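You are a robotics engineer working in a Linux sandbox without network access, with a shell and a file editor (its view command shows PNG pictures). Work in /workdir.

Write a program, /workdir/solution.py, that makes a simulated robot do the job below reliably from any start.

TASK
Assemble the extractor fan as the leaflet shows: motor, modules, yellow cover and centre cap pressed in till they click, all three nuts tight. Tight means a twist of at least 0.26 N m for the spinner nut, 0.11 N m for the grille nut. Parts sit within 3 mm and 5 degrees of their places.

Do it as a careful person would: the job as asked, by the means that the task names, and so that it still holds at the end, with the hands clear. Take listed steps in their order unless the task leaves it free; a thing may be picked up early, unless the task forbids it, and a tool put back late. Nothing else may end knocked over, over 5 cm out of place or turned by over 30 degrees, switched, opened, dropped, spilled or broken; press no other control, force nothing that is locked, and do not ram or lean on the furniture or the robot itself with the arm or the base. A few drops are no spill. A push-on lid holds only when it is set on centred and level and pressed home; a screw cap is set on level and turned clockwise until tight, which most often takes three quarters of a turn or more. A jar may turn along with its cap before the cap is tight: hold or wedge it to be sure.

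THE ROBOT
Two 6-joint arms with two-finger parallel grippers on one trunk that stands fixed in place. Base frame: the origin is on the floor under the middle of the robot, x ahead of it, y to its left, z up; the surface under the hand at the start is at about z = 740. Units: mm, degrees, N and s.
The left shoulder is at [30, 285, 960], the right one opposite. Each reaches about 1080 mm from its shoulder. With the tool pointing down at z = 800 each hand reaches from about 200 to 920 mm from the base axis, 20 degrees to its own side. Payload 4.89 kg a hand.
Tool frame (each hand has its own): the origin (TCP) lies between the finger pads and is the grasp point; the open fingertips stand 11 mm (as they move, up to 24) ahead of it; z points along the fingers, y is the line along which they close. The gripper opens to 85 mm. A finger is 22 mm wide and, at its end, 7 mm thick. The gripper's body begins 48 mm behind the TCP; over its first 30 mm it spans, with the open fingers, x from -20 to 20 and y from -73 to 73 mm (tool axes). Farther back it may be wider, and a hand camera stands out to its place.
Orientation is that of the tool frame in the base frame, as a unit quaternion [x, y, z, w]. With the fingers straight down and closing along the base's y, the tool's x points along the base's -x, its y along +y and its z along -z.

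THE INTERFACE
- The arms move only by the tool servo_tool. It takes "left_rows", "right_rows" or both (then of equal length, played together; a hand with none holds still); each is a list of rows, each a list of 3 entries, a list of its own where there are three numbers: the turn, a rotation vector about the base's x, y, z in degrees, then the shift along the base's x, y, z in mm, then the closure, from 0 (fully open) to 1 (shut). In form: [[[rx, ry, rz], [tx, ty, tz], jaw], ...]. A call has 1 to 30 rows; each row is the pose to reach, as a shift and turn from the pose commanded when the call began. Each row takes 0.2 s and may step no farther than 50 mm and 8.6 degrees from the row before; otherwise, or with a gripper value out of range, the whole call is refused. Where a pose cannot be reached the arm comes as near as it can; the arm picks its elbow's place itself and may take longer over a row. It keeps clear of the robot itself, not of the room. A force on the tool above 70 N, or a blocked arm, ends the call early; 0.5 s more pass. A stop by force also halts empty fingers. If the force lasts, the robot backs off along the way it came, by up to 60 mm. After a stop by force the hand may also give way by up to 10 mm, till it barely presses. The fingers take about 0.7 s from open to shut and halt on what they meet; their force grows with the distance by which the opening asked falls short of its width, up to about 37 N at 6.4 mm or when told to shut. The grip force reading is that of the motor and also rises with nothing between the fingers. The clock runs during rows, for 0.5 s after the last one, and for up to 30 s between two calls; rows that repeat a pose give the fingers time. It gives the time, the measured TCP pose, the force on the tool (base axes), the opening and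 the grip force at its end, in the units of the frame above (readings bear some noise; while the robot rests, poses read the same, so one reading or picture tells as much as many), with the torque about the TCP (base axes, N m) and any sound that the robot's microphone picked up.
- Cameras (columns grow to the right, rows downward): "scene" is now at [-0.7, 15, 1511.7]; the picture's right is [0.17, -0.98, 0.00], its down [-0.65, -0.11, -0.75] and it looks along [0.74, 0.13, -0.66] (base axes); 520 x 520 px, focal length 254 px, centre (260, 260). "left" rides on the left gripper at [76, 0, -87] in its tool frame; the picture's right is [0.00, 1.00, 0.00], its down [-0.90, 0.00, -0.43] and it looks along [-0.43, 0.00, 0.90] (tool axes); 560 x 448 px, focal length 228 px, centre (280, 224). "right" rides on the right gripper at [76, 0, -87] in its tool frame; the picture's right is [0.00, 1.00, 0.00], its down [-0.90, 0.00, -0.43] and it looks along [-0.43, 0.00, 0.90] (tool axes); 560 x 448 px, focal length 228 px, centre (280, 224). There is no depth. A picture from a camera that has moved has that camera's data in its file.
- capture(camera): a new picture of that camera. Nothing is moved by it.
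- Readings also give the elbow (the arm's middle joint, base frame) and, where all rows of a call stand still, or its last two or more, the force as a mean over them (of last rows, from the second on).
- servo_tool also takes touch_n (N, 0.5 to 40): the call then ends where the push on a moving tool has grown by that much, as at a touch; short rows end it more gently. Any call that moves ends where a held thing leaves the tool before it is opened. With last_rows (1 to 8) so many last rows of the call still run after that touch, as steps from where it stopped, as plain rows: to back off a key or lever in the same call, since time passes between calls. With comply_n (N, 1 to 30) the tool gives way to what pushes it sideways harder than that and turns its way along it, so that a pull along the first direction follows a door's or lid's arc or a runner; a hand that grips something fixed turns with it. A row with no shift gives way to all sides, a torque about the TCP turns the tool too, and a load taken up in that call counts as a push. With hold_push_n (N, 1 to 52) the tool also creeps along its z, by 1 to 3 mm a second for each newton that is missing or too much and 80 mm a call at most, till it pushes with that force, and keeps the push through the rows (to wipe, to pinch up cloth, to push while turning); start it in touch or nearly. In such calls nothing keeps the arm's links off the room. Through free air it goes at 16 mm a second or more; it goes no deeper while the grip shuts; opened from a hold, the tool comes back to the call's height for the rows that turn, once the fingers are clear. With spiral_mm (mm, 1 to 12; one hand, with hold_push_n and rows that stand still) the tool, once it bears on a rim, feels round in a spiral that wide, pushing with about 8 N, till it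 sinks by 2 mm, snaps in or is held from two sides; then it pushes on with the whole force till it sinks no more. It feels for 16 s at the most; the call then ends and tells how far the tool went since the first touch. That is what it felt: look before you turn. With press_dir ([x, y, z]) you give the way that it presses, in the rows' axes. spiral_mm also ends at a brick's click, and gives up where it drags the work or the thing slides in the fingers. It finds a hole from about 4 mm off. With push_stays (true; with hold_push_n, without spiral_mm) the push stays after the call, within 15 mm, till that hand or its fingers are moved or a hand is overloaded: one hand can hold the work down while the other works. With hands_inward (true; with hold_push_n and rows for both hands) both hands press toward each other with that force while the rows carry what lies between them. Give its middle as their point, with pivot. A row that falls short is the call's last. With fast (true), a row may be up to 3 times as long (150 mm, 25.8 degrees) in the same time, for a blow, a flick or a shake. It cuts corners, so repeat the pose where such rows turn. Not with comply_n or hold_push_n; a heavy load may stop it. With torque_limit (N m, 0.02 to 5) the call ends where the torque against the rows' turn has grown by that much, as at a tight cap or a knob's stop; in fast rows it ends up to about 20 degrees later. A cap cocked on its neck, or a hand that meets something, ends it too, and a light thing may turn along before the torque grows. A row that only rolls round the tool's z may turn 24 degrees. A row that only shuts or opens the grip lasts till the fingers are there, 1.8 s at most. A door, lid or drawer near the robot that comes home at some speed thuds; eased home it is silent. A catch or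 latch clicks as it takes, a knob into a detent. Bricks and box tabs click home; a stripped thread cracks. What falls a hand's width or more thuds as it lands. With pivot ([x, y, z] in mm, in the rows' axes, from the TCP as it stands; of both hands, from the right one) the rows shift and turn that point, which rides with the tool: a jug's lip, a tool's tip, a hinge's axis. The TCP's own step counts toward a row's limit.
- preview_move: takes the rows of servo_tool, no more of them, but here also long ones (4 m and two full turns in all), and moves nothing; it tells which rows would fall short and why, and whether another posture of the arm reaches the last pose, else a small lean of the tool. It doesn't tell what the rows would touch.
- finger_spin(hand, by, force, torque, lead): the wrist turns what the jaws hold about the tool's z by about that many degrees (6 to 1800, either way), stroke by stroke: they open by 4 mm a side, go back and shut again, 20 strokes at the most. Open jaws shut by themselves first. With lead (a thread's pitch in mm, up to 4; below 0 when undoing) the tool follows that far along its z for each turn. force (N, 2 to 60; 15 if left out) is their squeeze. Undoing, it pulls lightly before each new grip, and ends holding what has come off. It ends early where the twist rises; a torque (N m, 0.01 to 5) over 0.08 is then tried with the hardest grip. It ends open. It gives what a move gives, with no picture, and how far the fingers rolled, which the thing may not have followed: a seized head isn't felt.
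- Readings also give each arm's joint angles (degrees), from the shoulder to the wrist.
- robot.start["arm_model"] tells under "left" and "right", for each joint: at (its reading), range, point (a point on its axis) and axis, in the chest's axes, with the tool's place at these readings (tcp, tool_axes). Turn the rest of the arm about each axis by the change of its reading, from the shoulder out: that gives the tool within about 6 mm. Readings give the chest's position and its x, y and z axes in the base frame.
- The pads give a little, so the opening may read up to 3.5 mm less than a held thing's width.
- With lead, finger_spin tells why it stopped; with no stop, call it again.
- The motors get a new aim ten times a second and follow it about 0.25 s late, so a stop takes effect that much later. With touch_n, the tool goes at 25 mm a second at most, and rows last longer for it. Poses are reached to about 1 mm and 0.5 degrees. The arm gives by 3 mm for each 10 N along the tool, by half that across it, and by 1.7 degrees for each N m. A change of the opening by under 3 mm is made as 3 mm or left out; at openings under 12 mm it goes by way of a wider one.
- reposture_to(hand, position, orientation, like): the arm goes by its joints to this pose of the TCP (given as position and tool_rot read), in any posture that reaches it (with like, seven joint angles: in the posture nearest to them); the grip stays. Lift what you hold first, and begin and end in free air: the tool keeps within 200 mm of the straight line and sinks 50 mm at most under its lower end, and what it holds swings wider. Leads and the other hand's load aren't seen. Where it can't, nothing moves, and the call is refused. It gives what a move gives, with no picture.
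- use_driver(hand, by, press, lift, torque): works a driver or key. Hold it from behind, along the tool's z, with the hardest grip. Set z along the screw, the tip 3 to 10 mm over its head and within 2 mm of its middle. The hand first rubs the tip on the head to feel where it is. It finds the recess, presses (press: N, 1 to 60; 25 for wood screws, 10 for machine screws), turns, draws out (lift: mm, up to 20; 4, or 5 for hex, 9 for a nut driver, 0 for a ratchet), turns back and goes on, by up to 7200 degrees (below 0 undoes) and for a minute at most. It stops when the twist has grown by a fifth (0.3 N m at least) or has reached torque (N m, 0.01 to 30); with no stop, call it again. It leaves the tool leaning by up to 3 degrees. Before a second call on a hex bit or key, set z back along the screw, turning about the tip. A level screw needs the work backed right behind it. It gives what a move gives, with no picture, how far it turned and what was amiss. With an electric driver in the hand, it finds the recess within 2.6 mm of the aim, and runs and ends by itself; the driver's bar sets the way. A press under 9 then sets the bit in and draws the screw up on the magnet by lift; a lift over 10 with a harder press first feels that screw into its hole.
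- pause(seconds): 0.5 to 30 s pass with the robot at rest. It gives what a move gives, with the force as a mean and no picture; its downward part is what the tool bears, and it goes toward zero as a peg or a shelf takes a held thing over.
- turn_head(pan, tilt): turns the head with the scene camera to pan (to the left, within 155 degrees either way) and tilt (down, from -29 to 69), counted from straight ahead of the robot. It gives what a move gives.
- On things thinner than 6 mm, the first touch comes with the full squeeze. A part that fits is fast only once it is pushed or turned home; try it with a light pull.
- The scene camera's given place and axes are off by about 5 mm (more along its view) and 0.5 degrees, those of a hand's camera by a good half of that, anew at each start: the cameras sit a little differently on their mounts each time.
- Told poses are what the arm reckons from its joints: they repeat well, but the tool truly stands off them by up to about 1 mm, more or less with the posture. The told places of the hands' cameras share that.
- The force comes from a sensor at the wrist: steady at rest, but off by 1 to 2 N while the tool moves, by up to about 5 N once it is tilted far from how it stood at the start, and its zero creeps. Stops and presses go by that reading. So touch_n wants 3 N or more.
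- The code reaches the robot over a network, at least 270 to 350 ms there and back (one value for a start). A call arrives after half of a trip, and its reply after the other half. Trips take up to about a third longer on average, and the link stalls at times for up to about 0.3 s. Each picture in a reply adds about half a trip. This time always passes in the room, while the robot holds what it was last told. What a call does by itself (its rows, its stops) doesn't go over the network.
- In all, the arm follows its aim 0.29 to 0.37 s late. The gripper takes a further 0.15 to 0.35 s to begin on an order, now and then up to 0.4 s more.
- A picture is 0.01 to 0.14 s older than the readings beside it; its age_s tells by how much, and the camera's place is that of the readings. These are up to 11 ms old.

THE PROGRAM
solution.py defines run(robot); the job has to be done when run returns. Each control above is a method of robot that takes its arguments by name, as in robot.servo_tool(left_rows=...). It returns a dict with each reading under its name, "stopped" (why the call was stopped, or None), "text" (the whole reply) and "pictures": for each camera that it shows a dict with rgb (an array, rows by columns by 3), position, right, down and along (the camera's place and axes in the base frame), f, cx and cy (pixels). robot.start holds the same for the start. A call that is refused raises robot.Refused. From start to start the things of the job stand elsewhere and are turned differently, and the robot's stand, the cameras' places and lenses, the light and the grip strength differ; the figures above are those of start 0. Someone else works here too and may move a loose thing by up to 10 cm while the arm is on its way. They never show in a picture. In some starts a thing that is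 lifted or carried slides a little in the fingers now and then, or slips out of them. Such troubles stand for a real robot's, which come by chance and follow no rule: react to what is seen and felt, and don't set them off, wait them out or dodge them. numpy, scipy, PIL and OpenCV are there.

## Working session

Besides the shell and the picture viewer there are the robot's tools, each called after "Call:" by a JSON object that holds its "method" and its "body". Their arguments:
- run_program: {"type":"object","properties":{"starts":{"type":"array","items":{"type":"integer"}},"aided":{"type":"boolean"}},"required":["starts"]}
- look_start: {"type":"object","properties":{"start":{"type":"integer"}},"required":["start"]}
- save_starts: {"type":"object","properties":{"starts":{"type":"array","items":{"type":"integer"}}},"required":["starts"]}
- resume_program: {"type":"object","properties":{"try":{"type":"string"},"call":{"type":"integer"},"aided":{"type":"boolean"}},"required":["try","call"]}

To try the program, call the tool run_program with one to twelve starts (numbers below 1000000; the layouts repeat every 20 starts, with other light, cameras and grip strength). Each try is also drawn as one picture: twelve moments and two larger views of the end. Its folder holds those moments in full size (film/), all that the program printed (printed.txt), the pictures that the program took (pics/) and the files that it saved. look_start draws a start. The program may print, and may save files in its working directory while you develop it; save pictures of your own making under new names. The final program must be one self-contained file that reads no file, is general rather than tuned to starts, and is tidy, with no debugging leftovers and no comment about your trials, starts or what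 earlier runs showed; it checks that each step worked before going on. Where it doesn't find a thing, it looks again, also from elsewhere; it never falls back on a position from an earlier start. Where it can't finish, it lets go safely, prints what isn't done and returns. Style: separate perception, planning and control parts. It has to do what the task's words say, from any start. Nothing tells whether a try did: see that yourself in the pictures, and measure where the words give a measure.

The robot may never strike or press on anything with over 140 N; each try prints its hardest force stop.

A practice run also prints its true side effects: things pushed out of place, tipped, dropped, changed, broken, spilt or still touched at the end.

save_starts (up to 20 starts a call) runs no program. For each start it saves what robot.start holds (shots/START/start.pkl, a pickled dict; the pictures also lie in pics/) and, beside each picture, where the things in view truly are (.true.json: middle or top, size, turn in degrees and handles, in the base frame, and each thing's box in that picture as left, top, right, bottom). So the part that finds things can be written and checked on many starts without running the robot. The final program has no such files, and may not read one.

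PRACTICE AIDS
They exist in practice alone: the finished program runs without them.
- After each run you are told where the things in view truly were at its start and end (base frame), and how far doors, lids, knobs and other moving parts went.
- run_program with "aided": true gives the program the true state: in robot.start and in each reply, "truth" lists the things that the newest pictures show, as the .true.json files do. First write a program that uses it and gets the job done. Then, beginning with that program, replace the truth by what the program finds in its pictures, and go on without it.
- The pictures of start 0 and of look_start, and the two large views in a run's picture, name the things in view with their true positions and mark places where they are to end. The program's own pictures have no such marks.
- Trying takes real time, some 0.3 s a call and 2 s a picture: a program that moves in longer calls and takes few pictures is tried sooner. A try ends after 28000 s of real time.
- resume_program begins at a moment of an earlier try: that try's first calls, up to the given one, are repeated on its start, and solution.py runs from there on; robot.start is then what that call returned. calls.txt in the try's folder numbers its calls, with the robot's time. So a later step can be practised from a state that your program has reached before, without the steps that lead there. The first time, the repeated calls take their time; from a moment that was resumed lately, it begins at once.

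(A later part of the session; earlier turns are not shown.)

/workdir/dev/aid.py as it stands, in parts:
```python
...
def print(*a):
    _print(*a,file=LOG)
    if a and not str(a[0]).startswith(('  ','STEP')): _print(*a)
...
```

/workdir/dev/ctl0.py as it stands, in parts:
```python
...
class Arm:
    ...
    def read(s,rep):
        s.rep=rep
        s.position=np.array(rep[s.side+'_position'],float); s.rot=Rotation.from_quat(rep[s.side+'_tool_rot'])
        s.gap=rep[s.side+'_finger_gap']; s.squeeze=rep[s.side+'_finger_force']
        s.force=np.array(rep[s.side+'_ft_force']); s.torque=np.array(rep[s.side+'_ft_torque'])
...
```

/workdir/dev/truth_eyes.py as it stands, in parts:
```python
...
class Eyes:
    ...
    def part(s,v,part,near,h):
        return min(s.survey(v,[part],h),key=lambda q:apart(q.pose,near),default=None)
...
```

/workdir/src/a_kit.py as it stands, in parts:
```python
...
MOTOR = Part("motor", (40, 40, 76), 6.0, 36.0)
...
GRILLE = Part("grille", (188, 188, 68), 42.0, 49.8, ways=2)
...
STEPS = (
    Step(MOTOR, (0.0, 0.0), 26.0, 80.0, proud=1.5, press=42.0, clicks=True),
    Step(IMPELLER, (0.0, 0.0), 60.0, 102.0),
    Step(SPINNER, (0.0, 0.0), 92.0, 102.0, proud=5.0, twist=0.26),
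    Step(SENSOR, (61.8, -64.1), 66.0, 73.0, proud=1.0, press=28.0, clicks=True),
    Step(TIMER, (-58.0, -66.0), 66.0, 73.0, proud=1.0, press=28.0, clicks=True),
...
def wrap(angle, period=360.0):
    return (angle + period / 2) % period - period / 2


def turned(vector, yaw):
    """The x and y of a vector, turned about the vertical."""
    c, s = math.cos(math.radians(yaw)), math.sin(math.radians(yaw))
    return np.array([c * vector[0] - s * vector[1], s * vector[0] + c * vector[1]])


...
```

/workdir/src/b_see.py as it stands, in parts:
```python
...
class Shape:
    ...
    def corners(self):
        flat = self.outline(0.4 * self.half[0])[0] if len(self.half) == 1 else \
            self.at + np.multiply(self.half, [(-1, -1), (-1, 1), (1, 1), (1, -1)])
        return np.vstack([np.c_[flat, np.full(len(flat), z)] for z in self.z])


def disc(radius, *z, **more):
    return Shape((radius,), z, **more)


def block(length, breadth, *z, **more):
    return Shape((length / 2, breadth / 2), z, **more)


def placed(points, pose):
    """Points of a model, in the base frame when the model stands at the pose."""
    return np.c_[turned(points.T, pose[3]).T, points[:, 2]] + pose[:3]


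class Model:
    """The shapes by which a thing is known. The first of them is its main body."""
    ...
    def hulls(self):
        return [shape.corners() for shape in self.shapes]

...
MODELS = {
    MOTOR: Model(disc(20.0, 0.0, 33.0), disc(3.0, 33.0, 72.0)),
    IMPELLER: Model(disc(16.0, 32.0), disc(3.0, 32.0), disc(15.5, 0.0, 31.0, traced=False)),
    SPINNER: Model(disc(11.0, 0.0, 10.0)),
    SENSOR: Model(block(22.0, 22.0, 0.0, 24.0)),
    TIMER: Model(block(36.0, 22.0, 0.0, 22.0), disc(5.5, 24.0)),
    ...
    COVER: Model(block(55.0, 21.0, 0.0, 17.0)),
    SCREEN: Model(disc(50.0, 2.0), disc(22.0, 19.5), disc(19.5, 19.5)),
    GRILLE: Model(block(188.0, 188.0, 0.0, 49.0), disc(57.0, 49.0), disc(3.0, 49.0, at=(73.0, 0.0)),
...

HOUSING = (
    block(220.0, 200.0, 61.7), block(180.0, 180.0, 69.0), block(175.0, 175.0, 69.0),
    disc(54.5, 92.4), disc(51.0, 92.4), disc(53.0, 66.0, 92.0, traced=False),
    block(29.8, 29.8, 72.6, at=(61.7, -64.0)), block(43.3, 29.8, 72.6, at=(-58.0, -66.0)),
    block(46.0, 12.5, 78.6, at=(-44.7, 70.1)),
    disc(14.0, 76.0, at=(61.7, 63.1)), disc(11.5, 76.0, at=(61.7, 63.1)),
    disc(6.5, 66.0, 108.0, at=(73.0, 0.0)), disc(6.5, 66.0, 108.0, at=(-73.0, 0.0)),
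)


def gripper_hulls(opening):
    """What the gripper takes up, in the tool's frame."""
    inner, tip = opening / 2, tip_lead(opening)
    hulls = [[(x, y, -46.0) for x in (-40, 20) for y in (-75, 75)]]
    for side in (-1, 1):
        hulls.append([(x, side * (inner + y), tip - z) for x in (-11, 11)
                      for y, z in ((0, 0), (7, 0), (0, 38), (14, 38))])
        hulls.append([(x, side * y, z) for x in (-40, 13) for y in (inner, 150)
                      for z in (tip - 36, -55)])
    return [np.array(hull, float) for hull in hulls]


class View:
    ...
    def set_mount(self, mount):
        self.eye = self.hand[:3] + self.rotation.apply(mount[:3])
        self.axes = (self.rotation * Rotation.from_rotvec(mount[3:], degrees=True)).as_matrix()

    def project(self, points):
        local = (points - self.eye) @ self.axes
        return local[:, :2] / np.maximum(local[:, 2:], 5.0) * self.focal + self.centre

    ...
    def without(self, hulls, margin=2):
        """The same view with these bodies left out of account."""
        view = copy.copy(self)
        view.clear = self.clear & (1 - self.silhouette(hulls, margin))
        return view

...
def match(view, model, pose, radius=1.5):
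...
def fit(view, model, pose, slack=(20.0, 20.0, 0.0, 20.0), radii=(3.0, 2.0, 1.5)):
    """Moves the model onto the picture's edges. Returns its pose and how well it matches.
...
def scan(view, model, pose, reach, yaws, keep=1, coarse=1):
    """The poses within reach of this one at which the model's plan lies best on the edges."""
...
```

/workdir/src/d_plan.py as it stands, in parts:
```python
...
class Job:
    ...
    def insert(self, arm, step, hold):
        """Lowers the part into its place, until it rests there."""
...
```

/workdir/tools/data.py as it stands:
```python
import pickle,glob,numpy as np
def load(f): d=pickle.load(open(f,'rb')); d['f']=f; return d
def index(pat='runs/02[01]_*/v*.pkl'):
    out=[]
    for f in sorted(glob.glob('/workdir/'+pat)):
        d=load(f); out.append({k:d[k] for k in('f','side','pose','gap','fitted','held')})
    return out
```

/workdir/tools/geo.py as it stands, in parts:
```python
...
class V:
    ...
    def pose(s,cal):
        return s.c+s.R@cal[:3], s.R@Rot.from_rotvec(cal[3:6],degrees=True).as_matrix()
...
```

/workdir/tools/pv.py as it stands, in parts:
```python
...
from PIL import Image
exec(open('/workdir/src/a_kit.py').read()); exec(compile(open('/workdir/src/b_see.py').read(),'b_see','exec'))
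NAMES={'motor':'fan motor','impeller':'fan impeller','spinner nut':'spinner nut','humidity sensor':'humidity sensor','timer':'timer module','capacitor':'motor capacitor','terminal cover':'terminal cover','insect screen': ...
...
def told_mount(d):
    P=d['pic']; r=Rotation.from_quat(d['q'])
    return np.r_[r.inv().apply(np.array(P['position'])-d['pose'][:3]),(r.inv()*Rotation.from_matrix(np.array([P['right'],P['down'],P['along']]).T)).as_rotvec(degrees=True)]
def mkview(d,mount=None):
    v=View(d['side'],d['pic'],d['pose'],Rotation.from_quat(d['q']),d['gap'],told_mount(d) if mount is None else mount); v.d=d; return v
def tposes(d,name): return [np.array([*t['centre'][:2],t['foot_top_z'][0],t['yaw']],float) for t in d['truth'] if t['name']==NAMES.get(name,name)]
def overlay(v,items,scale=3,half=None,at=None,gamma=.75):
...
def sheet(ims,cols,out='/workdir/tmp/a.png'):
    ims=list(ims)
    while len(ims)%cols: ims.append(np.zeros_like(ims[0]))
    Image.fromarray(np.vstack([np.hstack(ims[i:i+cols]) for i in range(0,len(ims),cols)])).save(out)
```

View /workdir/tmp/a.png

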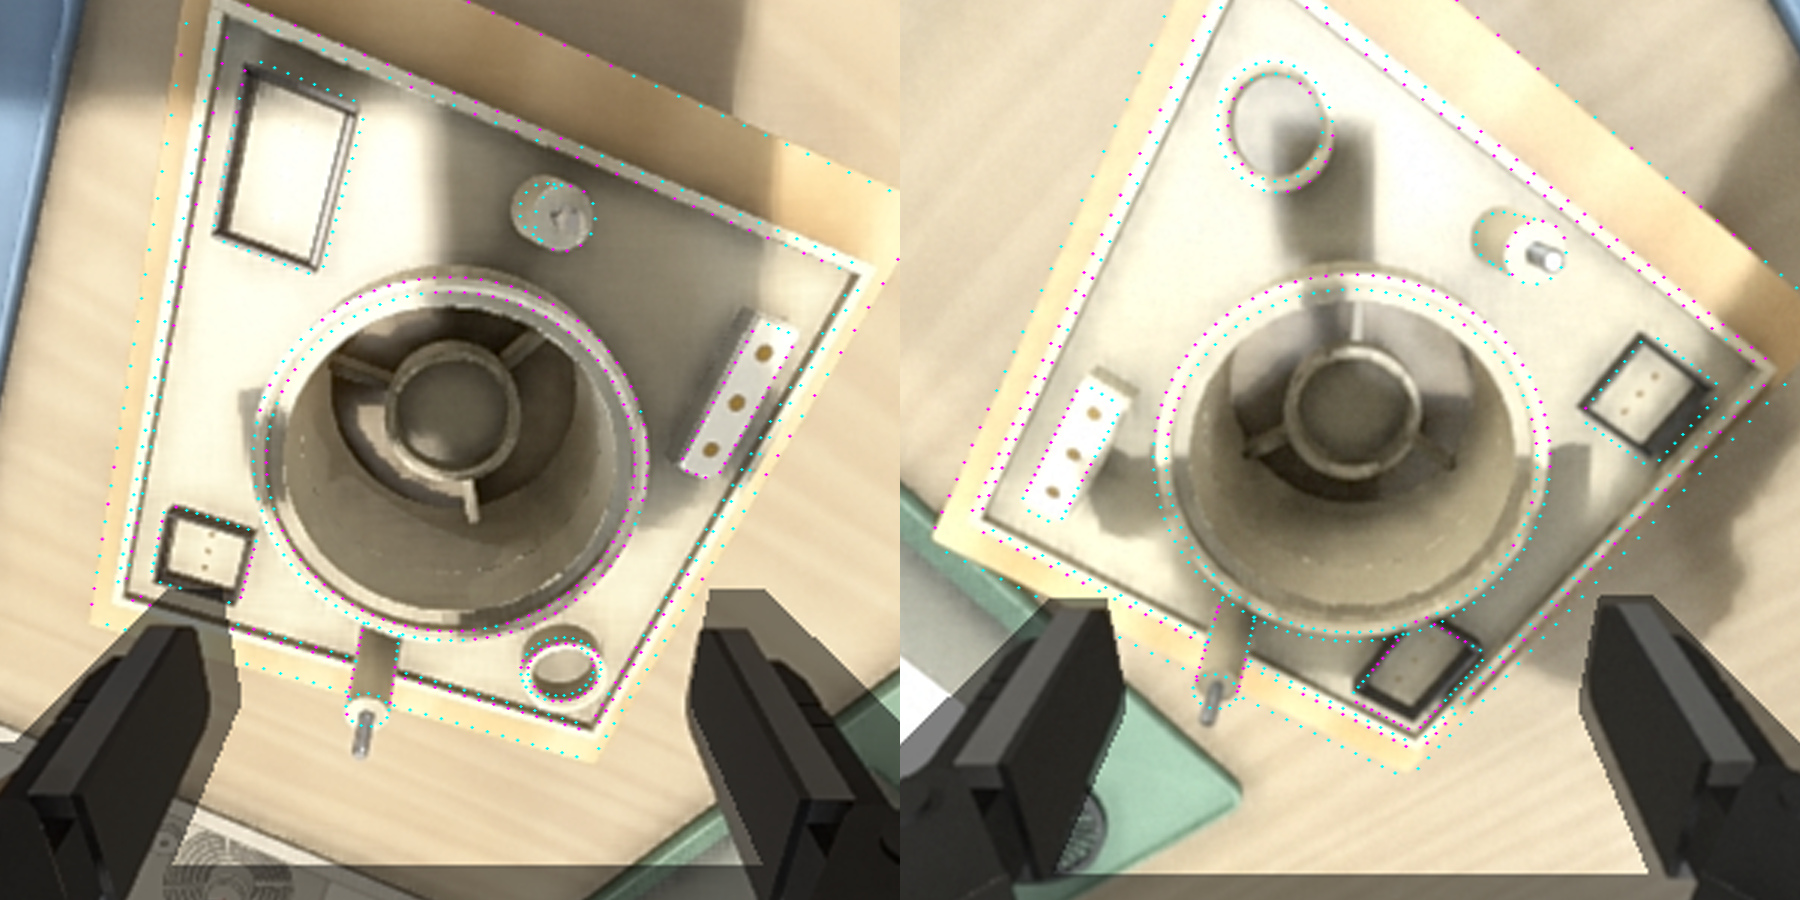

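```bash
cd /workdir && cat > tools/bundle.py <<'E'
from pv import *
import dataclasses
from scipy.sparse import lil_matrix
def observe(v,shapes,pose,radius):
    out=[]
    for k,s in enumerate(shapes):
        if not s.traced: continue
        M=Model.__new__(Model); M.shapes=[dataclasses.replace(q,traced=(j==k)) for j,q in enumerate(shapes)]
        if hasattr(Model,'lie'): M.lie=Model.lie
        m=match(v,M,pose,radius)
        if m is None: continue
        u=(m.points[:,:2]-s.at)/(s.half[0],s.half[-1]); w=(m.points[:,2]-s.z[0])/(s.z[-1]-s.z[0]+1e-9)
        out.append((k,u,w,m))
    return out
def regen(s,u,w): return np.c_[s.at+u*(s.half[0],s.half[-1]),s.z[0]+w*(s.z[-1]-s.z[0])]
def solve(groups,build,par,free,mounts,radius,fit_mounts=True,iters=4,freepose=(0,1,3)):
    """groups: list of dict(views=[..],pose=..,key=mount key). Gauss-Newton."""
    keys=sorted({g['key'] for g in groups}) if fit_mounts else []
    obs=[]
    for g in groups:
        o=[]
        for v in g['views']: v.set_mount(mounts[g['key']]); o.append(observe(v,build(par),g['pose'],radius))
        obs.append(o)
    def res(g,o,shapes,mount,pose):
        r=[np.zeros(0)]
        for v,ob in zip(g['views'],o):
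            if not ob: continue
            v.set_mount(mount); P=np.vstack([regen(shapes[k],u,w) for k,u,w,m in ob])
            r.append(((v.project(placed(P,pose))-np.vstack([m.targets for *_,m in ob]))*np.vstack([m.normals for *_,m in ob])).sum(1))
        return np.concatenate(r)
    nf=len(free); npz=len(freepose); N=nf+6*len(keys)+npz*len(groups)
    for it in range(iters):
        H=np.eye(N)*1e-2; b=np.zeros(N); S=build(par); Sd=[build({**par,k:par[k]+.01}) for k in free]; stats={}
        for gi,(g,o) in enumerate(zip(groups,obs)):
            mt=mounts[g['key']]; r=res(g,o,S,mt,g['pose'])
            if not len(r): continue
            st=np.concatenate([m.strengths for ob in o for *_,m in ob]); lab=np.concatenate([[k]*len(u) for ob in o for k,u,w,m in ob])
            J=[(res(g,o,s,mt,g['pose'])-r)/.01 for s in Sd]; idx=list(range(nf))
            if keys:
                J+=[(res(g,o,S,mt+.01*np.eye(6)[j],g['pose'])-r)/.01 for j in range(6)]; idx+=[nf+6*keys.index(g['key'])+j for j in range(6)]
            J+=[(res(g,o,S,mt,g['pose']+.01*np.eye(4)[j])-r)/.01 for j in freepose]; idx+=[nf+6*len(keys)+npz*gi+j for j in range(npz)]
            J=np.array(J).T; w=st**2/(1+(r/.35)**2); H[np.ix_(idx,idx)]+=J.T@(J*w[:,None]); b[idx]+=J.T@(w*r)
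            for k in set(lab): stats.setdefault(k,[]).append(np.c_[r[lab==k],st[lab==k]])
        d=-np.linalg.solve(H,b)
        for j,k in enumerate(free): par[k]+=d[j]
        for j,k in enumerate(keys): mounts[k]=mounts[k]+d[nf+6*j:nf+6*j+6]
        for gi,g in enumerate(groups): g['pose'][list(freepose)]+=d[nf+6*len(keys)+npz*gi:][:npz]
    return {int(k):(round(float(np.median(np.abs(a[a[:,1]>.5,0]))),2),round(float(np.mean(a[:,1]*np.exp(-.5*(a[:,0]/.7)**2))),2)) for k,a in ((k,np.vstack(a)) for k,a in sorted(stats.items()))}
def show(par): print(' '.join(f'{k}={v:.2f}' for k,v in par.items()))
E
cat > tmp/t2.py <<'E'
from bundle import *
import itertools
I=index(); groups=[]; mounts={}
for run,g in itertools.groupby(I,key=lambda i:i['f'].split('/')[-2]):
    g=list(g); c=[i for i in g[:7] if i['side']=='right' and not i['held']][1:5]
    c+=[i for i in g if i['held']=='motor' and i['side']=='right' and i['pose'][2]>890][:2] if run not in('020_start31',) else []
    ds=[load(i['f']) for i in c]; vs=[mkview(d) for d in ds]
    for j,v in enumerate(vs):
        if v.d['held']:
            h=v.hand; vs[j]=v.without([placed(c,np.array([*h[:2],h[2]-60.8,0])) for c in MODELS[MOTOR].hulls()],4)
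    mounts[run]=np.r_[76.4,0,-86.6,told_mount(ds[0])[3:]]
    groups.append(dict(views=vs,pose=tposes(ds[0],'fan housing')[0],key=run))
par=dict(fl=220,fb=200,fz=61.7,po=180,pi=175,pz=69,do=54.5,di=51,dz=92.4,lr=47,lz=86,sw=29.8,sx=61.7,sy=-64,sz=72.6,tl=43.3,tb=29.8,tx=-58,ty=-66,bl=46,bb=12.5,bx=-44.7,by=70.1,bz=78.6,ko=14,ki=11.5,kz=76,kx=61.7,ky=63.1,pr=6.5,ph=108,p0=66,px=73,cr=24,cz=38.4)
def build(p): return [block(p['fl'],p['fb'],p['fz']),block(p['po'],p['po'],p['pz']),block(p['pi'],p['pi'],p['pz']),disc(p['do'],p['dz']),disc(p['di'],p['dz']),disc(p['lr'],p['lz']),
  block(p['sw'],p['sw'],p['sz'],at=(p['sx'],p['sy'])),block(p['tl'],p['tb'],p['sz'],at=(p['tx'],p['ty'])),block(p['bl'],p['bb'],p['bz'],at=(p['bx'],p['by'])),
  disc(p['ko'],p['kz'],at=(p['kx'],p['ky'])),disc(p['ki'],p['kz'],at=(p['kx'],p['ky'])),disc(p['pr'],p['p0'],p['ph'],at=(p['px'],0)),disc(p['pr'],p['p0'],p['ph'],at=(-p['px'],0)),disc(p['cr'],p['cz'])]
for r in (4,3,2): e=solve(groups,build,par,[],mounts,r)
print(e)
for r in (2.5,2,2,1.5,1.5): e=solve(groups,build,par,[k for k in par if k not in('fl','fb','fz')],mounts,r,iters=3)
print(e); show(par)
for g in groups: print(g['key'],mounts[g['key']],g['pose']-tposes(g['views'][0].d,'fan housing')[0])
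pickle.dump((par,mounts,[g['pose'] for g in groups]),open('tmp/h.pkl','wb'))
ims=[]
for g,j in ((groups[3],2),(groups[9],5)):
    v=g['views'][j]; v.set_mount(mounts[g['key']]); ims.append(overlay(v,[(Model(*build(par)),g['pose'])],3,150,g['pose']+(0,0,70,0)))
sheet(ims,2)
E
time ./py tmp/t2.py
```

```text
{0: (0.44, 0.44), 1: (0.69, 0.52), 2: (0.49, 0.62), 3: (0.54, 0.5), 4: (0.68, 0.48), 5: (0.66, 0.46), 6: (0.92, 0.39), 7: (0.89, 0.41), 8: (0.49, 0.51), 9: (0.9, 0.38), 10: (0.78, 0.45), 11: (0.82, 0.3), 12: (0.77, 0.33), 13: (0.59, 0.52)}
{0: (0.28, 0.51), 1: (0.52, 0.54), 2: (0.32, 0.71), 3: (0.41, 0.57), 4: (0.4, 0.57), 5: (0.42, 0.55), 6: (0.45, 0.53), 7: (0.46, 0.58), 8: (0.42, 0.57), 9: (0.7, 0.46), 10: (0.6, 0.54), 11: (0.55, 0.37), 12: (0.56, 0.4), 13: (0.43, 0.58)}
fl=220.00 fb=200.00 fz=61.70 po=180.62 pi=175.26 pz=69.59 do=54.63 di=50.92 dz=91.21 lr=46.84 lz=85.93 sw=28.01 sx=62.00 sy=-63.98 sz=72.33 tl=41.52 tb=27.84 tx=-58.06 ty=-66.02 bl=46.76 bb=12.72 bx=-44.91 by=70.21 bz=77.82 ko=13.30 ki=11.92 kz=75.10 kx=62.11 ky=63.81 pr=6.76 ph=108.14 p0=63.02 px=73.18 cr=23.85 cz=37.91
020_start20 [ 75.55  15.43 -86.47 -18.34 -22.41  97.64] [-0.17  0.37  0.   -9.44]
020_start28 [ 73.52  28.14 -87.1  -17.21 -25.64 108.8 ] [  0.18  -0.14   0.   -20.75]
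020_start31 [ 74.54 -22.6  -90.56 -21.89 -16.68  72.  ] [-9.19  8.47  0.   17.06]
021_start21 [ 78.56  -2.68 -84.4  -20.48 -19.43  84.93] [ 0.08 -0.96  0.    3.06]
021_start22 [ 68.33  34.25 -83.3  -15.73 -26.15 114.38] [ -0.07   0.06   0.   -26.8 ]
021_start24 [ 77.14  -8.67 -87.85 -20.76 -18.28  80.31] [-0.79  0.23  0.    7.8 ]
021_start26 [ 74.95  10.78 -89.57 -18.95 -21.66  97.07] [-0.43 -0.71  0.   -8.54]
021_start27 [ 77.76   1.56 -83.28 -20.15 -19.95  87.94] [ 0.13 -0.5   0.    0.21]
021_start29 [ 66.85 -40.92 -82.24 -23.59 -13.59  55.24] [-0.46 -0.19  0.   33.  ]
021_start30 [ 75.41  11.96 -88.29 -19.08 -22.24  96.85] [ 0.03 -0.07  0.   -8.43]
021_start32 [ 73.97  -2.03 -88.79 -19.9  -18.86  86.62] [0.45 0.25 0.   1.13]
021_start33 [ 73.55 -18.   -85.54 -21.3  -17.39  74.85] [ 0.31 -0.79  0.   13.91]
021_start34 [ 79.37   1.45 -88.55 -20.44 -21.04  89.03] [ 0.34 -0.17  0.   -1.65]
021_start36 [ 76.69   6.96 -89.02 -19.28 -21.31  93.75] [-0.17  0.48  0.   -5.38]
021_start37 [ 72.61 -27.65 -88.37 -22.25 -16.06  66.54] [ 0.73 -0.7   0.   22.33]
real	1m48.123s
user	1m45.254s
sys	0m1.913s
```

```bash
cd /workdir && python3 - <<'E'
s=open('tools/bundle.py').read()
s=s.replace("        d=-np.linalg.solve(H,b)\n","""        for j,k in enumerate(keys):
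            w=np.array([.1,.1,.1,10,10,10]); i=np.arange(nf+6*j,nf+6*j+6); H[i,i]+=w; b[i]+=w*(mounts[k]-PRIOR.setdefault(k,mounts[k].copy()))
        d=-np.linalg.solve(H,b)
""").replace("def regen","PRIOR={}\ndef regen")
open('tools/bundle.py','w').write(s)
s=open('tmp/t2.py').read()
s=s.replace("par=dict(","par=dict(").replace("def build(p)","par.update(po=180.6,pi=175.3,pz=69.6,dz=91.2,sw=28,sx=62,tl=42,tb=28,bx=-45,by=70,kx=62,ky=63.5,p0=64)\ndef build(p)")
open('tmp/t2.py','w').write(s)
E
time ./py tmp/t2.py
```

```text
{0: (0.34, 0.46), 1: (0.44, 0.6), 2: (0.3, 0.69), 3: (0.55, 0.52), 4: (0.57, 0.51), 5: (0.62, 0.47), 6: (0.6, 0.5), 7: (0.56, 0.53), 8: (0.44, 0.53), 9: (0.82, 0.41), 10: (0.61, 0.51), 11: (0.77, 0.31), 12: (0.7, 0.36), 13: (0.63, 0.51)}
{0: (0.3, 0.49), 1: (0.24, 0.7), 2: (0.24, 0.76), 3: (0.5, 0.54), 4: (0.4, 0.57), 5: (0.5, 0.52), 6: (0.39, 0.56), 7: (0.43, 0.61), 8: (0.4, 0.56), 9: (0.68, 0.45), 10: (0.5, 0.57), 11: (0.59, 0.35), 12: (0.54, 0.42), 13: (0.51, 0.56)}
fl=220.00 fb=200.00 fz=61.70 po=180.31 pi=174.40 pz=70.90 do=54.50 di=50.85 dz=91.30 lr=46.77 lz=86.41 sw=27.44 sx=62.01 sy=-63.98 sz=73.05 tl=41.33 tb=27.44 tx=-57.92 ty=-65.93 bl=46.58 bb=12.74 bx=-44.75 by=69.97 bz=78.48 ko=13.58 ki=11.55 kz=76.67 kx=61.80 ky=63.66 pr=6.72 ph=108.35 p0=63.35 px=72.99 cr=23.78 cz=38.10
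020_start20 [ 76.56   2.43 -86.69 -19.62 -20.18  88.25] [-0.19  0.31  0.    0.15]
020_start28 [ 77.18  -0.59 -88.34 -20.27 -20.46  88.23] [ 0.44 -0.07  0.    0.47]
020_start31 [ 77.45  -0.38 -90.58 -19.89 -20.32  88.27] [-1.    0.88  0.    0.46]
021_start21 [ 78.64   2.51 -87.02 -19.96 -20.57  88.17] [ 0.56 -0.48  0.   -0.34]
021_start22 [ 75.65  -0.1  -83.68 -19.68 -20.1   88.52] [-0.27  0.07  0.   -0.27]
021_start24 [ 77.67   2.72 -88.21 -19.71 -20.2   88.35] [-1.    0.2   0.   -0.47]
021_start26 [ 75.59  -0.57 -89.63 -20.07 -19.75  88.52] [-0.31 -0.77  0.    0.19]
021_start27 [ 77.71   3.37 -85.47 -19.71 -20.43  88.22] [ 0.05 -0.33  0.   -0.18]
021_start29 [ 76.47   2.2  -83.52 -19.75 -20.66  88.16] [-0.34  1.33  0.   -0.48]
021_start30 [ 76.03   0.42 -88.47 -20.25 -20.22  88.44] [-0.01 -0.02  0.    0.2 ]
021_start32 [ 74.32   1.09 -87.12 -19.85 -19.64  88.44] [ 1.31  0.6   0.   -0.28]
021_start33 [ 73.77  -2.12 -86.77 -19.67 -19.66  88.54] [-0.23 -0.9   0.    0.18]
021_start34 [ 76.91   0.24 -86.93 -20.35 -20.86  88.21] [ 0.53  0.25  0.   -0.98]
021_start36 [ 76.71  -0.45 -89.22 -19.99 -20.04  88.42] [-0.22  0.5   0.    0.09]
021_start37 [ 75.84   0.73 -89.39 -19.58 -20.41  88.17] [ 0.55 -0.63  0.    0.42]
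real	1m16.394s
user	1m14.593s
sys	0m1.700s
```

View /workdir/tmp/a.png

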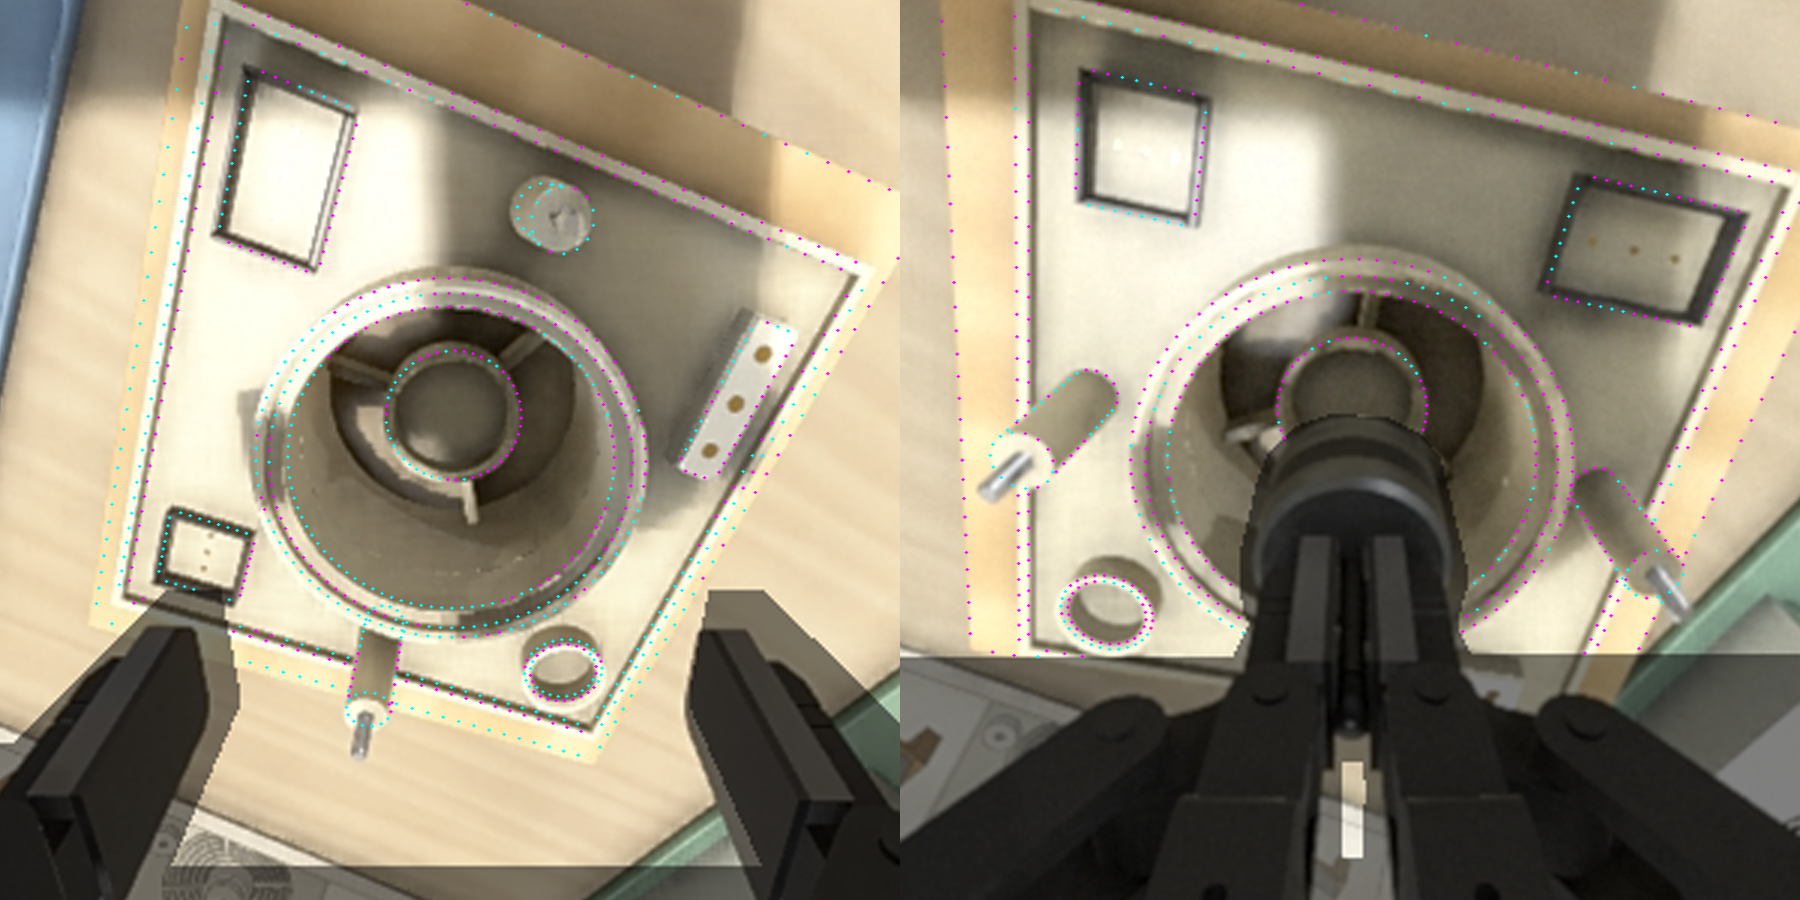

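```bash
cd /workdir && cat > tmp/t3.py <<'E'
from pv import *
import itertools
I=index()
for run in ('021_start21','021_start30'):
    ds=[load(i['f']) for i in I if run in i['f'] and i['side']=='right']
    A=np.vstack([np.c_[Rotation.from_quat(d['q']).as_matrix()[:,:2],np.eye(3)] for d in ds]); y=np.concatenate([np.array(d['pic']['position'])-d['pose'][:3] for d in ds])
    x=np.linalg.lstsq(A,y,rcond=None)[0]; r=(y-A@x).reshape(-1,3); M=np.array([told_mount(d)[3:] for d in ds]); M-=np.median(M,0)
    print(run,x,'rms',r.std(0),M.std(0))
    for d,r,m in list(zip(ds,r,M))[:12]: print('  ',d['f'][-8:],d['pose'],r,m,d['pic'].get('age_s'))
E
./py tmp/t3.py
```

```text
021_start21 [76.27  0.08  0.89 -0.77 86.1 ] rms [0.24 0.3  0.23] [0.06 0.07 0.07]
   v003.pkl [680.7   -0.3  990.6   -0.11] [-0.12 -0.27 -0.  ] [ 0.01  0.03 -0.05] 0.081
   v005.pkl [669.1   60.8  920.6  143.06] [0.11 0.27 0.25] [ 0.09  0.1  -0.  ] 0.072
   v007.pkl [669.1   61.6  919.8  -87.25] [-0.    0.18 -0.01] [ 0.03  0.1  -0.08] 0.071
   v009.pkl [669.1   61.6  919.8   28.49] [-0.12  0.28  0.21] [-0.04 -0.09  0.12] 0.073
   v011.pkl [668.9   60.9  974.7   28.35] [-0.03  0.31  0.21] [-0.04 -0.04  0.02] 0.072
   v013.pkl [ 600.7  -279.6   975.2    -0.11] [ 0.08  0.33 -0.11] [-0.07  0.02 -0.01] 0.086
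   v015.pkl [ 847.1  -317.1   868.8    -0.11] [-0.22  0.33 -0.05] [-0.01  0.07  0.01] 0.088
   v019.pkl [668.3   60.7  949.1   22.01] [-0.05 -0.02  0.12] [-0.08  0.02  0.04] 0.093
   v021.pkl [667.7   60.6  895.4   22.01] [0.15 0.08 0.25] [ 0.01 -0.06  0.02] 0.082
   v027.pkl [ 827.1  -161.3   821.8    -0.23] [-0.02  0.28 -0.16] [-0.14  0.   -0.06] 0.085
   v031.pkl [669.    61.5  929.6   21.56] [ 0.27 -0.18  0.15] [-0.04  0.05  0.1 ] 0.077
   v036.pkl [669.5  59.6 860.1  21.9] [ 0.11  0.14 -0.05] [-0.05  0.   -0.06] 0.089
021_start30 [76.42  0.03 -1.08 -0.6  85.92] rms [0.25 0.25 0.23] [0.09 0.08 0.05]
   v003.pkl [679.9   0.8 989.6  -0. ] [-0.1  -0.04  0.03] [-0.16  0.2   0.04] 0.03
   v005.pkl [618.9   -7.7  919.8  140.01] [0.34 0.43 0.07] [-0.03 -0.02 -0.02] 0.018
   v007.pkl [618.8   -7.6  919.8  -90.16] [0.13 0.47 0.4 ] [ 0.15  0.08 -0.05] 0.034
   v009.pkl [618.8   -7.5  920.1   24.96] [-0.23 -0.19  0.31] [ 0.03  0.13 -0.07] 0.03
   v011.pkl [619.2   -7.3  975.1   24.96] [-0.43 -0.08  0.06] [-0.04 -0.01 -0.07] 0.035
   v013.pkl [ 600.3 -280.   975.    -0. ] [-0.2   0.17  0.23] [ 0.19 -0.05 -0.06] 0.031
   v015.pkl [ 741.7  -407.9   868.9     0.11] [-0.1  -0.08 -0.11] [0.01 0.09 0.06] 0.025
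   v019.pkl [618.1   -6.8  948.7   28.02] [ 0.66 -0.33  0.35] [0.11 0.07 0.02] 0.026
   v021.pkl [618.9   -7.1  894.9   28.02] [0.16 0.17 0.22] [0.03 0.1  0.05] 0.031
   v027.pkl [ 720.7  -253.5   822.      0.23] [ 0.1  -0.03 -0.32] [ 0.06 -0.    0.  ] 0.034
   v031.pkl [619.2   -6.7  930.4   28.24] [-0.08  0.23 -0.39] [ 0.13 -0.05 -0.01] 0.04
   v035.pkl [619.9   -8.5  861.    28.24] [ 0.02 -0.17  0.04] [ 0.03 -0.05  0.03] 0.026
```

```bash
cd /workdir && python3 - <<'E'
s=open('src/b_see.py').read()
a=s.index('HOUSING = ('); b=s.index('def gripper_hulls')
s=s[:a]+'''HOUSING = (
    block(180.3, 180.3, 70.9), block(174.4, 174.4, 70.9), block(220.0, 200.0, 61.7),
    disc(54.5, 91.5), disc(50.9, 91.5), disc(46.8, 86.4),
    block(27.6, 27.6, 73.0, at=(62.0, -64.0)), block(41.5, 27.6, 73.0, at=(-58.0, -66.0)),
    block(46.5, 12.7, 78.4, at=(-45.0, 70.0)),
    disc(13.7, 76.5, at=(62.0, 63.6)), disc(11.5, 76.5, at=(62.0, 63.6)),
    disc(6.7, 64.0, 108.2, at=(73.0, 0.0)), disc(6.7, 64.0, 108.2, at=(-73.0, 0.0)),
)


'''+s[b:]
s+='''

def calibrate(views, model, pose, mount):
    """Finds the camera's mount and the model's pose together, from views all round it."""
    def own_match(view):
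        starts = [scan(view, model, pose + (0, 0, up, 0), 10.0, pose[3] + np.arange(-3.0, 3.1))[0]
                  for up in (-3.0, 0.0, 3.0)]
        found = [fit(view, model, start, (20.0, 20.0, 3.0, 20.0))[1] for start in starts]
        return max(filter(None, found), key=lambda one: one.score, default=None)

    def errors(change):
        for view in views:
            view.set_mount(mount + change[:6])
        moved = pose + np.insert(change[6:], 2, 0.0)
        return np.concatenate([one.errors(view, moved) for view, one in zip(views, matches)]
                              + [change[:3] / 3.0, change[3:6] * 2.0])

    change, matches = np.zeros(9), [own_match(view) for view in views]
    for radius in (2.0, 1.5, 1.5):
        if not all(matches):
            return None
        change = least_squares(errors, change, loss="cauchy", f_scale=0.35, max_nfev=20).x
        errors(change)
        moved = pose + np.insert(change[6:], 2, 0.0)
        matches = [match(view, model, moved, radius) for view in views]
    return mount + change[:6], moved, min(one.score if one else 0.0 for one in matches)
'''
open('src/b_see.py','w').write(s)
E
cat > tmp/t4.py <<'E'
from pv import *
import itertools
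I=index(); H=Model(*HOUSING)
for run,g in itertools.groupby(I,key=lambda i:i['f'].split('/')[-2]):
    if run[-2:] not in sys.argv[1:]: continue
    g=list(g); alld=[load(i['f']) for i in g if i['side']=='right']
    A=np.vstack([np.c_[Rotation.from_quat(d['q']).as_matrix()[:,:2],np.eye(3)] for d in alld]); y=np.concatenate([np.array(d['pic']['position'])-d['pose'][:3] for d in alld])
    x=np.linalg.lstsq(A,y,rcond=None)[0]; M=np.mean([told_mount(d) for d in alld],0); M[:3]=(*x[:2],-x[4]); bias=np.array([*x[2:4],0])
    for mode in ('tcp','camrot','cam'):
        ds=[dict(d) for d in alld[1:5]]
        for d in ds:
            P=d['pic']; Rc=Rotation.from_matrix(np.array([P['right'],P['down'],P['along']]).T); Rt=Rc*Rotation.from_rotvec(M[3:],degrees=True).inv()
            if mode!='tcp': d['q']=Rt.as_quat()
            if mode=='cam': d['pose']=np.r_[np.array(P['position'])-bias-Rt.apply(M[:3]),d['pose'][3]]
        vs=[mkview(d,M) for d in ds]; t=tposes(ds[0],'fan housing')[0]; t0=time.time()
        m,p,s=calibrate(vs,H,t+(1,1,0,.5),M); own=np.array([fit(v,H,p,(20,20,3,20),(1.5,1.5))[0]-p for v in vs])
        print(run,mode,m-M,p-t,np.round([match(v,H,p).score for v in vs],2),'own',own.std(0),round(time.time()-t0,1))
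E
./py tmp/t4.py 21 30 22 > tmp/o1 & ./py tmp/t4.py 29 31 34 > tmp/o2; wait; cat tmp/o1 tmp/o2
```

```text
021_start21 tcp [ 1.91  2.38  1.74  0.11 -0.19 -0.01] [-0.   -0.94  0.   -0.39] [0.67 0.64 0.73 0.66] own [0.11 0.12 0.19 0.08] 8.3
021_start21 camrot [ 1.74  2.29  1.66  0.13 -0.16 -0.03] [ 0.16 -0.91  0.   -0.39] [0.68 0.66 0.73 0.66] own [0.03 0.1  0.18 0.02] 7.8
021_start21 cam [ 1.44  2.46  1.75  0.19 -0.15 -0.02] [ 0.19 -0.81  0.   -0.4 ] [0.68 0.65 0.73 0.67] own [0.03 0.07 0.23 0.02] 8.7
021_start22 tcp [-7.5  31.49  2.41  3.92 -5.54 24.16] [ -0.01   0.04   0.   -24.87] [0.7  0.71 0.72 0.71] own [0.04 0.02 0.09 0.03] 8.5
021_start22 camrot [-0.56 -0.6   2.42  0.11 -0.04  0.  ] [-0.17 -0.06  0.   -0.17] [0.7  0.7  0.73 0.71] own [0.07 0.06 0.09 0.02] 8.4
021_start22 cam [-0.47 -0.89  2.51  0.09 -0.05  0.02] [-0.22  0.07  0.   -0.19] [0.7  0.7  0.73 0.71] own [0.04 0.06 0.05 0.02] 8.7
021_start30 tcp [-0.46  0.29 -2.59 -0.24 -0.17 -0.07] [ 0.04 -0.08  0.    0.24] [0.64 0.71 0.69 0.65] own [0.08 0.04 0.11 0.04] 8.8
021_start30 camrot [-0.73  0.22 -2.65 -0.23 -0.1   0.01] [-0.04  0.04  0.    0.22] [0.64 0.71 0.69 0.66] own [0.03 0.02 0.11 0.03] 8.7
021_start30 cam [-0.59  0.36 -2.38 -0.26 -0.17 -0.04] [-0.09  0.31  0.    0.26] [0.64 0.71 0.69 0.66] own [0.04 0.04 0.08 0.03] 8.9
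020_start31 tcp [ 1.07  0.08 -4.57  0.13 -0.32 -0.06] [-0.97  0.85  0.    0.41] [0.71 0.74 0.71 0.73] own [0.07 0.06 0.21 0.04] 8.5
020_start31 camrot [ 1.2   0.12 -4.51  0.08 -0.37 -0.06] [-1.03  0.78  0.    0.43] [0.71 0.73 0.72 0.73] own [0.09 0.05 0.22 0.01] 7.0
020_start31 cam [ 0.96  0.03 -4.52  0.2  -0.35 -0.03] [-0.89  0.56  0.    0.4 ] [0.71 0.74 0.72 0.73] own [0.08 0.08 0.05 0.  ] 8.9
021_start29 tcp [-43.37 -67.09   3.14  -5.44  14.12 -62.61] [-0.46 -0.07  0.   63.3 ] [0.49 0.54 0.52 0.53] own [0.05 0.2  0.4  0.04] 9.0
021_start29 camrot [-2.43 -0.04  5.86  0.08  0.   -0.03] [ 0.11 -0.15  0.   -0.45] [0.7  0.7  0.7  0.69] own [0.06 0.05 0.08 0.02] 9.0
021_start29 cam [-2.51  0.08  5.9   0.07  0.02 -0.06] [ 0.33 -0.03  0.   -0.41] [0.69 0.7  0.7  0.69] own [0.06 0.05 0.16 0.02] 8.5
021_start34 tcp [-2.34 -0.61 -1.37 -0.01 -0.24  0.  ] [ 0.31  0.21  0.   -0.92] [0.7  0.74 0.74 0.73] own [0.02 0.04 0.06 0.08] 8.5
021_start34 camrot [-2.27 -0.65 -1.32 -0.03 -0.26 -0.01] [ 0.45  0.29  0.   -0.84] [0.7  0.74 0.74 0.73] own [0.06 0.06 0.07 0.01] 8.5
021_start34 cam [-2.2  -0.92 -1.07 -0.12 -0.27 -0.02] [ 0.35  0.53  0.   -0.84] [0.7  0.74 0.74 0.72] own [0.07 0.07 0.07 0.01] 8.5
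```

```bash
cd /workdir && python3 - <<'E'
s=open('src/b_see.py').read()
s=s.replace('''        self.eye = self.hand[:3] + self.rotation.apply(mount[:3])
        self.axes = (self.rotation * Rotation.from_rotvec(mount[3:], degrees=True)).as_matrix()
''','''        offset, turn = mount
        self.eye = self.hand[:3] + self.rotation.apply(offset)
        self.axes = (self.rotation * turn).as_matrix()
''')
s=s[:s.index('def calibrate')]+'''def calibrate(views, model, pose, mount):
    """Finds the camera's mount and the model's pose together, from views all round it.

    Such views don't tell the camera's roll about the hand's axis, so that stays as it is.
    """
    def own_match(view):
        starts = [scan(view, model, pose + (0, 0, up, 0), 10.0, pose[3] + np.arange(-3.0, 3.1))[0]
                  for up in (-3.0, 0.0, 3.0)]
        found = [fit(view, model, start, (20.0, 20.0, 3.0, 20.0))[1] for start in starts]
        return max(filter(None, found), key=lambda one: one.score, default=None)

    def adopt(change):
        tilt = Rotation.from_rotvec([*change[3:5], 0.0], degrees=True)
        changed = mount[0] + change[:3], tilt * mount[1]
        for view in views:
            view.set_mount(changed)
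        return changed, pose + np.insert(change[5:], 2, 0.0)

    def errors(change):
        moved = adopt(change)[1]
        return np.concatenate([one.errors(view, moved) for view, one in zip(views, matches)])

    change, matches = np.zeros(8), [own_match(view) for view in views]
    for radius in (2.0, 1.5, 1.5):
        if not all(matches):
            break
        change = least_squares(errors, change, loss="cauchy", f_scale=0.35, max_nfev=20).x
        moved = adopt(change)[1]
        matches = [match(view, model, moved, radius) for view in views]
    return *adopt(change), min(one.score if one else 0.0 for one in matches)


def fan_model(fitted):
    """The housing with the parts that are in it."""
    shapes = [] if GRILLE in [step.part for step in fitted] else list(HOUSING)
    for step in fitted:
        shapes += [replace(shape, at=tuple(np.add(shape.at, step.place)),
                           z=tuple(z + step.seat for z in shape.z),
                           traced=shape.traced and step.part is GRILLE)
                   for shape in MODELS[step.part].shapes]
    return Model(*sorted(shapes, key=lambda shape: not shape.traced))


def bulk(part, pose):
    """The corners of the room that a part takes up."""
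    length, breadth, height = part.size
    shape = block(length, breadth, 0.0, height) if part.ways else disc(length / 2, 0.0, height)
    return placed(shape.corners(), pose)
'''
s=s.replace("SCREEN: Model(disc(50.0, 2.0),","SCREEN: Model(disc(50.0, 0.0, 2.5),")
open('src/b_see.py','w').write(s)
s=open('src/a_kit.py').read().replace("import dataclass\n","import dataclass, replace\n"); open('src/a_kit.py','w').write(s)
s=open('tools/pv.py').read()
s=s.replace("return np.r_[r.inv().apply(np.array(P['position'])-d['pose'][:3]),(r.inv()*Rotation.from_matrix(np.array([P['right'],P['down'],P['along']]).T)).as_rotvec(degrees=True)]","return r.inv().apply(np.array(P['position'])-d['pose'][:3]),r.inv()*Rotation.from_matrix(np.array([P['right'],P['down'],P['along']]).T)")
s+='''
import os,itertools
def runof(d): return d['f'].split('/')[-2]
MOUNTS={}
for f in glob.glob('/workdir/tmp/mounts*.pkl'): MOUNTS.update(pickle.load(open(f,'rb')))
def cview(d): return mkview(d,MOUNTS.get((runof(d),d['side'])))
def inhand(e,v): return np.array([*turned(e[:2],-v.hand[3]),e[2],wrap(e[3])])
'''
open('tools/pv.py','w').write(s)
E
cat > tools/calall.py <<'E'
from pv import *
I=index(sys.argv[2] if len(sys.argv)>2 else 'runs/02[01]_*/v*.pkl'); out={}; k=int(sys.argv[1])
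for n,(run,g) in enumerate(itertools.groupby(I,key=runof)):
    if n%2!=k: continue
    g=list(g)
    for side in('right','left'):
        c=[i for i in g if i['side']==side]
        j=[j for j in range(len(c)-3) if abs(abs(c[j]['pose'][3]-c[j+1]['pose'][3])-230)<3 and abs(c[j]['pose'][2]-920)<2]
        if not j: continue
        ds=[load(i['f']) for i in c[j[0]:j[0]+4]]; M=told_mount(load(c[0]['f'])); vs=[mkview(d,M) for d in ds]; t=tposes(ds[0],'fan housing')[0]
        m,p,s=calibrate(vs,fan_model(STEPS[:ds[0]['fitted']]),t+(1,1,0,.5),M); out[run,side]=m
        print(run,side,ds[0]['fitted'],m[0],(m[1]*M[1].inv()).as_rotvec(degrees=True),p-t,round(s,2))
pickle.dump(out,open(f'/workdir/tmp/mounts{min(out)[0]}.pkl','wb'))
E
./py tools/calall.py 0 > tmp/o1 & ./py tools/calall.py 1 > tmp/o2; wait; cat tmp/o1 tmp/o2 | sort | cut -c5-
```

```text
start20 left 1 [ 73.6    1.87 -90.07] [-0.17 -0.16 -0.  ] [-0.02  0.48  0.   -0.06] 0.74
start20 right 0 [ 76.34   2.64 -86.82] [0.59 0.28 0.  ] [-0.16  0.28  0.    0.07] 0.78
start28 left 7 [ 76.67   3.21 -89.31] [-0.33 -0.2  -0.  ] [ 0.23 -0.05  0.    0.06] 0.7
start28 right 0 [ 73.09  -2.36 -86.08] [ 0.01  0.02 -0.  ] [-0.12 -0.12  0.    0.33] 0.72
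start31 left 0 [ 74.05  -3.05 -87.22] [0.04 0.12 0.  ] [ 0.18 -0.48  0.    0.09] 0.62
start31 right 0 [ 77.46  -0.17 -90.63] [ 0.44 -0.08 -0.  ] [-0.95  0.82  0.    0.37] 0.71
start21 left 7 [ 81.02   0.29 -86.32] [ 0.07 -0.07 -0.  ] [0.15 0.53 0.   0.2 ] 0.67
start21 right 0 [ 78.18   2.34 -84.36] [ 0.19 -0.07  0.  ] [-0.   -0.94  0.   -0.3 ] 0.64
start22 left 7 [ 77.7   -2.02 -91.21] [0.15 0.29 0.  ] [0.15 0.11 0.   0.04] 0.59
start22 right 0 [ 75.48  -0.61 -83.85] [ 0.1   0.21 -0.  ] [-0.26  0.06  0.   -0.08] 0.68
start24 left 3 [ 73.34  -1.31 -82.49] [-0.09  0.13  0.  ] [-0.71 -0.21  0.   -0.37] 0.74
start24 right 0 [ 77.91   2.67 -88.2 ] [-0.01  0.24  0.  ] [ 0.18  0.84  0.   -0.4 ] 0.77
start26 left 7 [ 74.32   0.1  -87.5 ] [-0.43 -0.46  0.  ] [ 0.09  0.17  0.   -0.1 ] 0.69
start26 right 0 [ 75.76  -0.67 -89.64] [-0.24  0.08 -0.  ] [-0.32 -0.75  0.    0.35] 0.71
start27 left 7 [ 72.36  -0.98 -84.79] [0.35 0.06 0.  ] [0.13 0.64 0.   0.01] 0.58
start27 right 0 [ 77.34   2.05 -83.26] [-0.16 -0.15  0.  ] [ 0.08 -0.52  0.   -0.27] 0.68
start29 left 1 [ 76.68  -0.24 -90.07] [ 0.11 -0.09 -0.  ] [-0.24 -0.02  0.   -0.35] 0.68
start29 right 0 [ 74.92   0.43 -82.91] [ 0.24 -0.34  0.  ] [-0.17  0.21  0.   -0.56] 0.43
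start30 left 7 [ 76.08  -0.9  -88.02] [ 0.15 -0.12  0.  ] [ 0.22 -0.29  0.   -0.03] 0.72
start30 right 0 [ 75.97   0.35 -88.51] [ 0.18 -0.28 -0.  ] [ 0.04 -0.08  0.    0.21] 0.64
start32 left 7 [ 78.11  -1.64 -89.  ] [-0.    0.21 -0.  ] [ 0.12 -0.23  0.    0.06] 0.76
start32 right 0 [ 73.32   3.04 -83.54] [ 0.11  0.39 -0.  ] [ 1.06  0.53  0.   -0.21] 0.74
start33 left 3 [ 75.58   1.98 -85.87] [-0.18 -0.04  0.  ] [ 0.29 -0.45  0.    0.5 ] 0.69
start33 right 0 [ 72.87  -3.12 -83.31] [0.15 0.34 0.  ] [-0.16 -0.46  0.    0.25] 0.77
start34 left 3 [ 75.13  -4.49 -85.22] [-0.1  -0.32  0.  ] [0.07 0.33 0.   0.14] 0.71
start34 right 0 [ 74.01  -0.69 -87.5 ] [ 0.19 -0.14 -0.  ] [ 0.31  0.21  0.   -0.86] 0.7
start36 left 4 [ 73.49  -2.2  -89.63] [ 0.18  0.25 -0.  ] [ 0.37 -0.46  0.   -0.31] 0.66
start36 right 0 [ 76.47  -0.45 -89.4 ] [ 0.01 -0.02  0.  ] [-0.22  0.46  0.    0.19] 0.71
start37 left 7 [ 78.66  -0.33 -89.44] [-0.19  0.24  0.  ] [ 0.59  0.25  0.   -0.08] 0.69
start37 right 0 [ 75.71  -3.91 -89.68] [-0.02 -0.01  0.  ] [-0.31 -0.07  0.    0.17] 0.7
```

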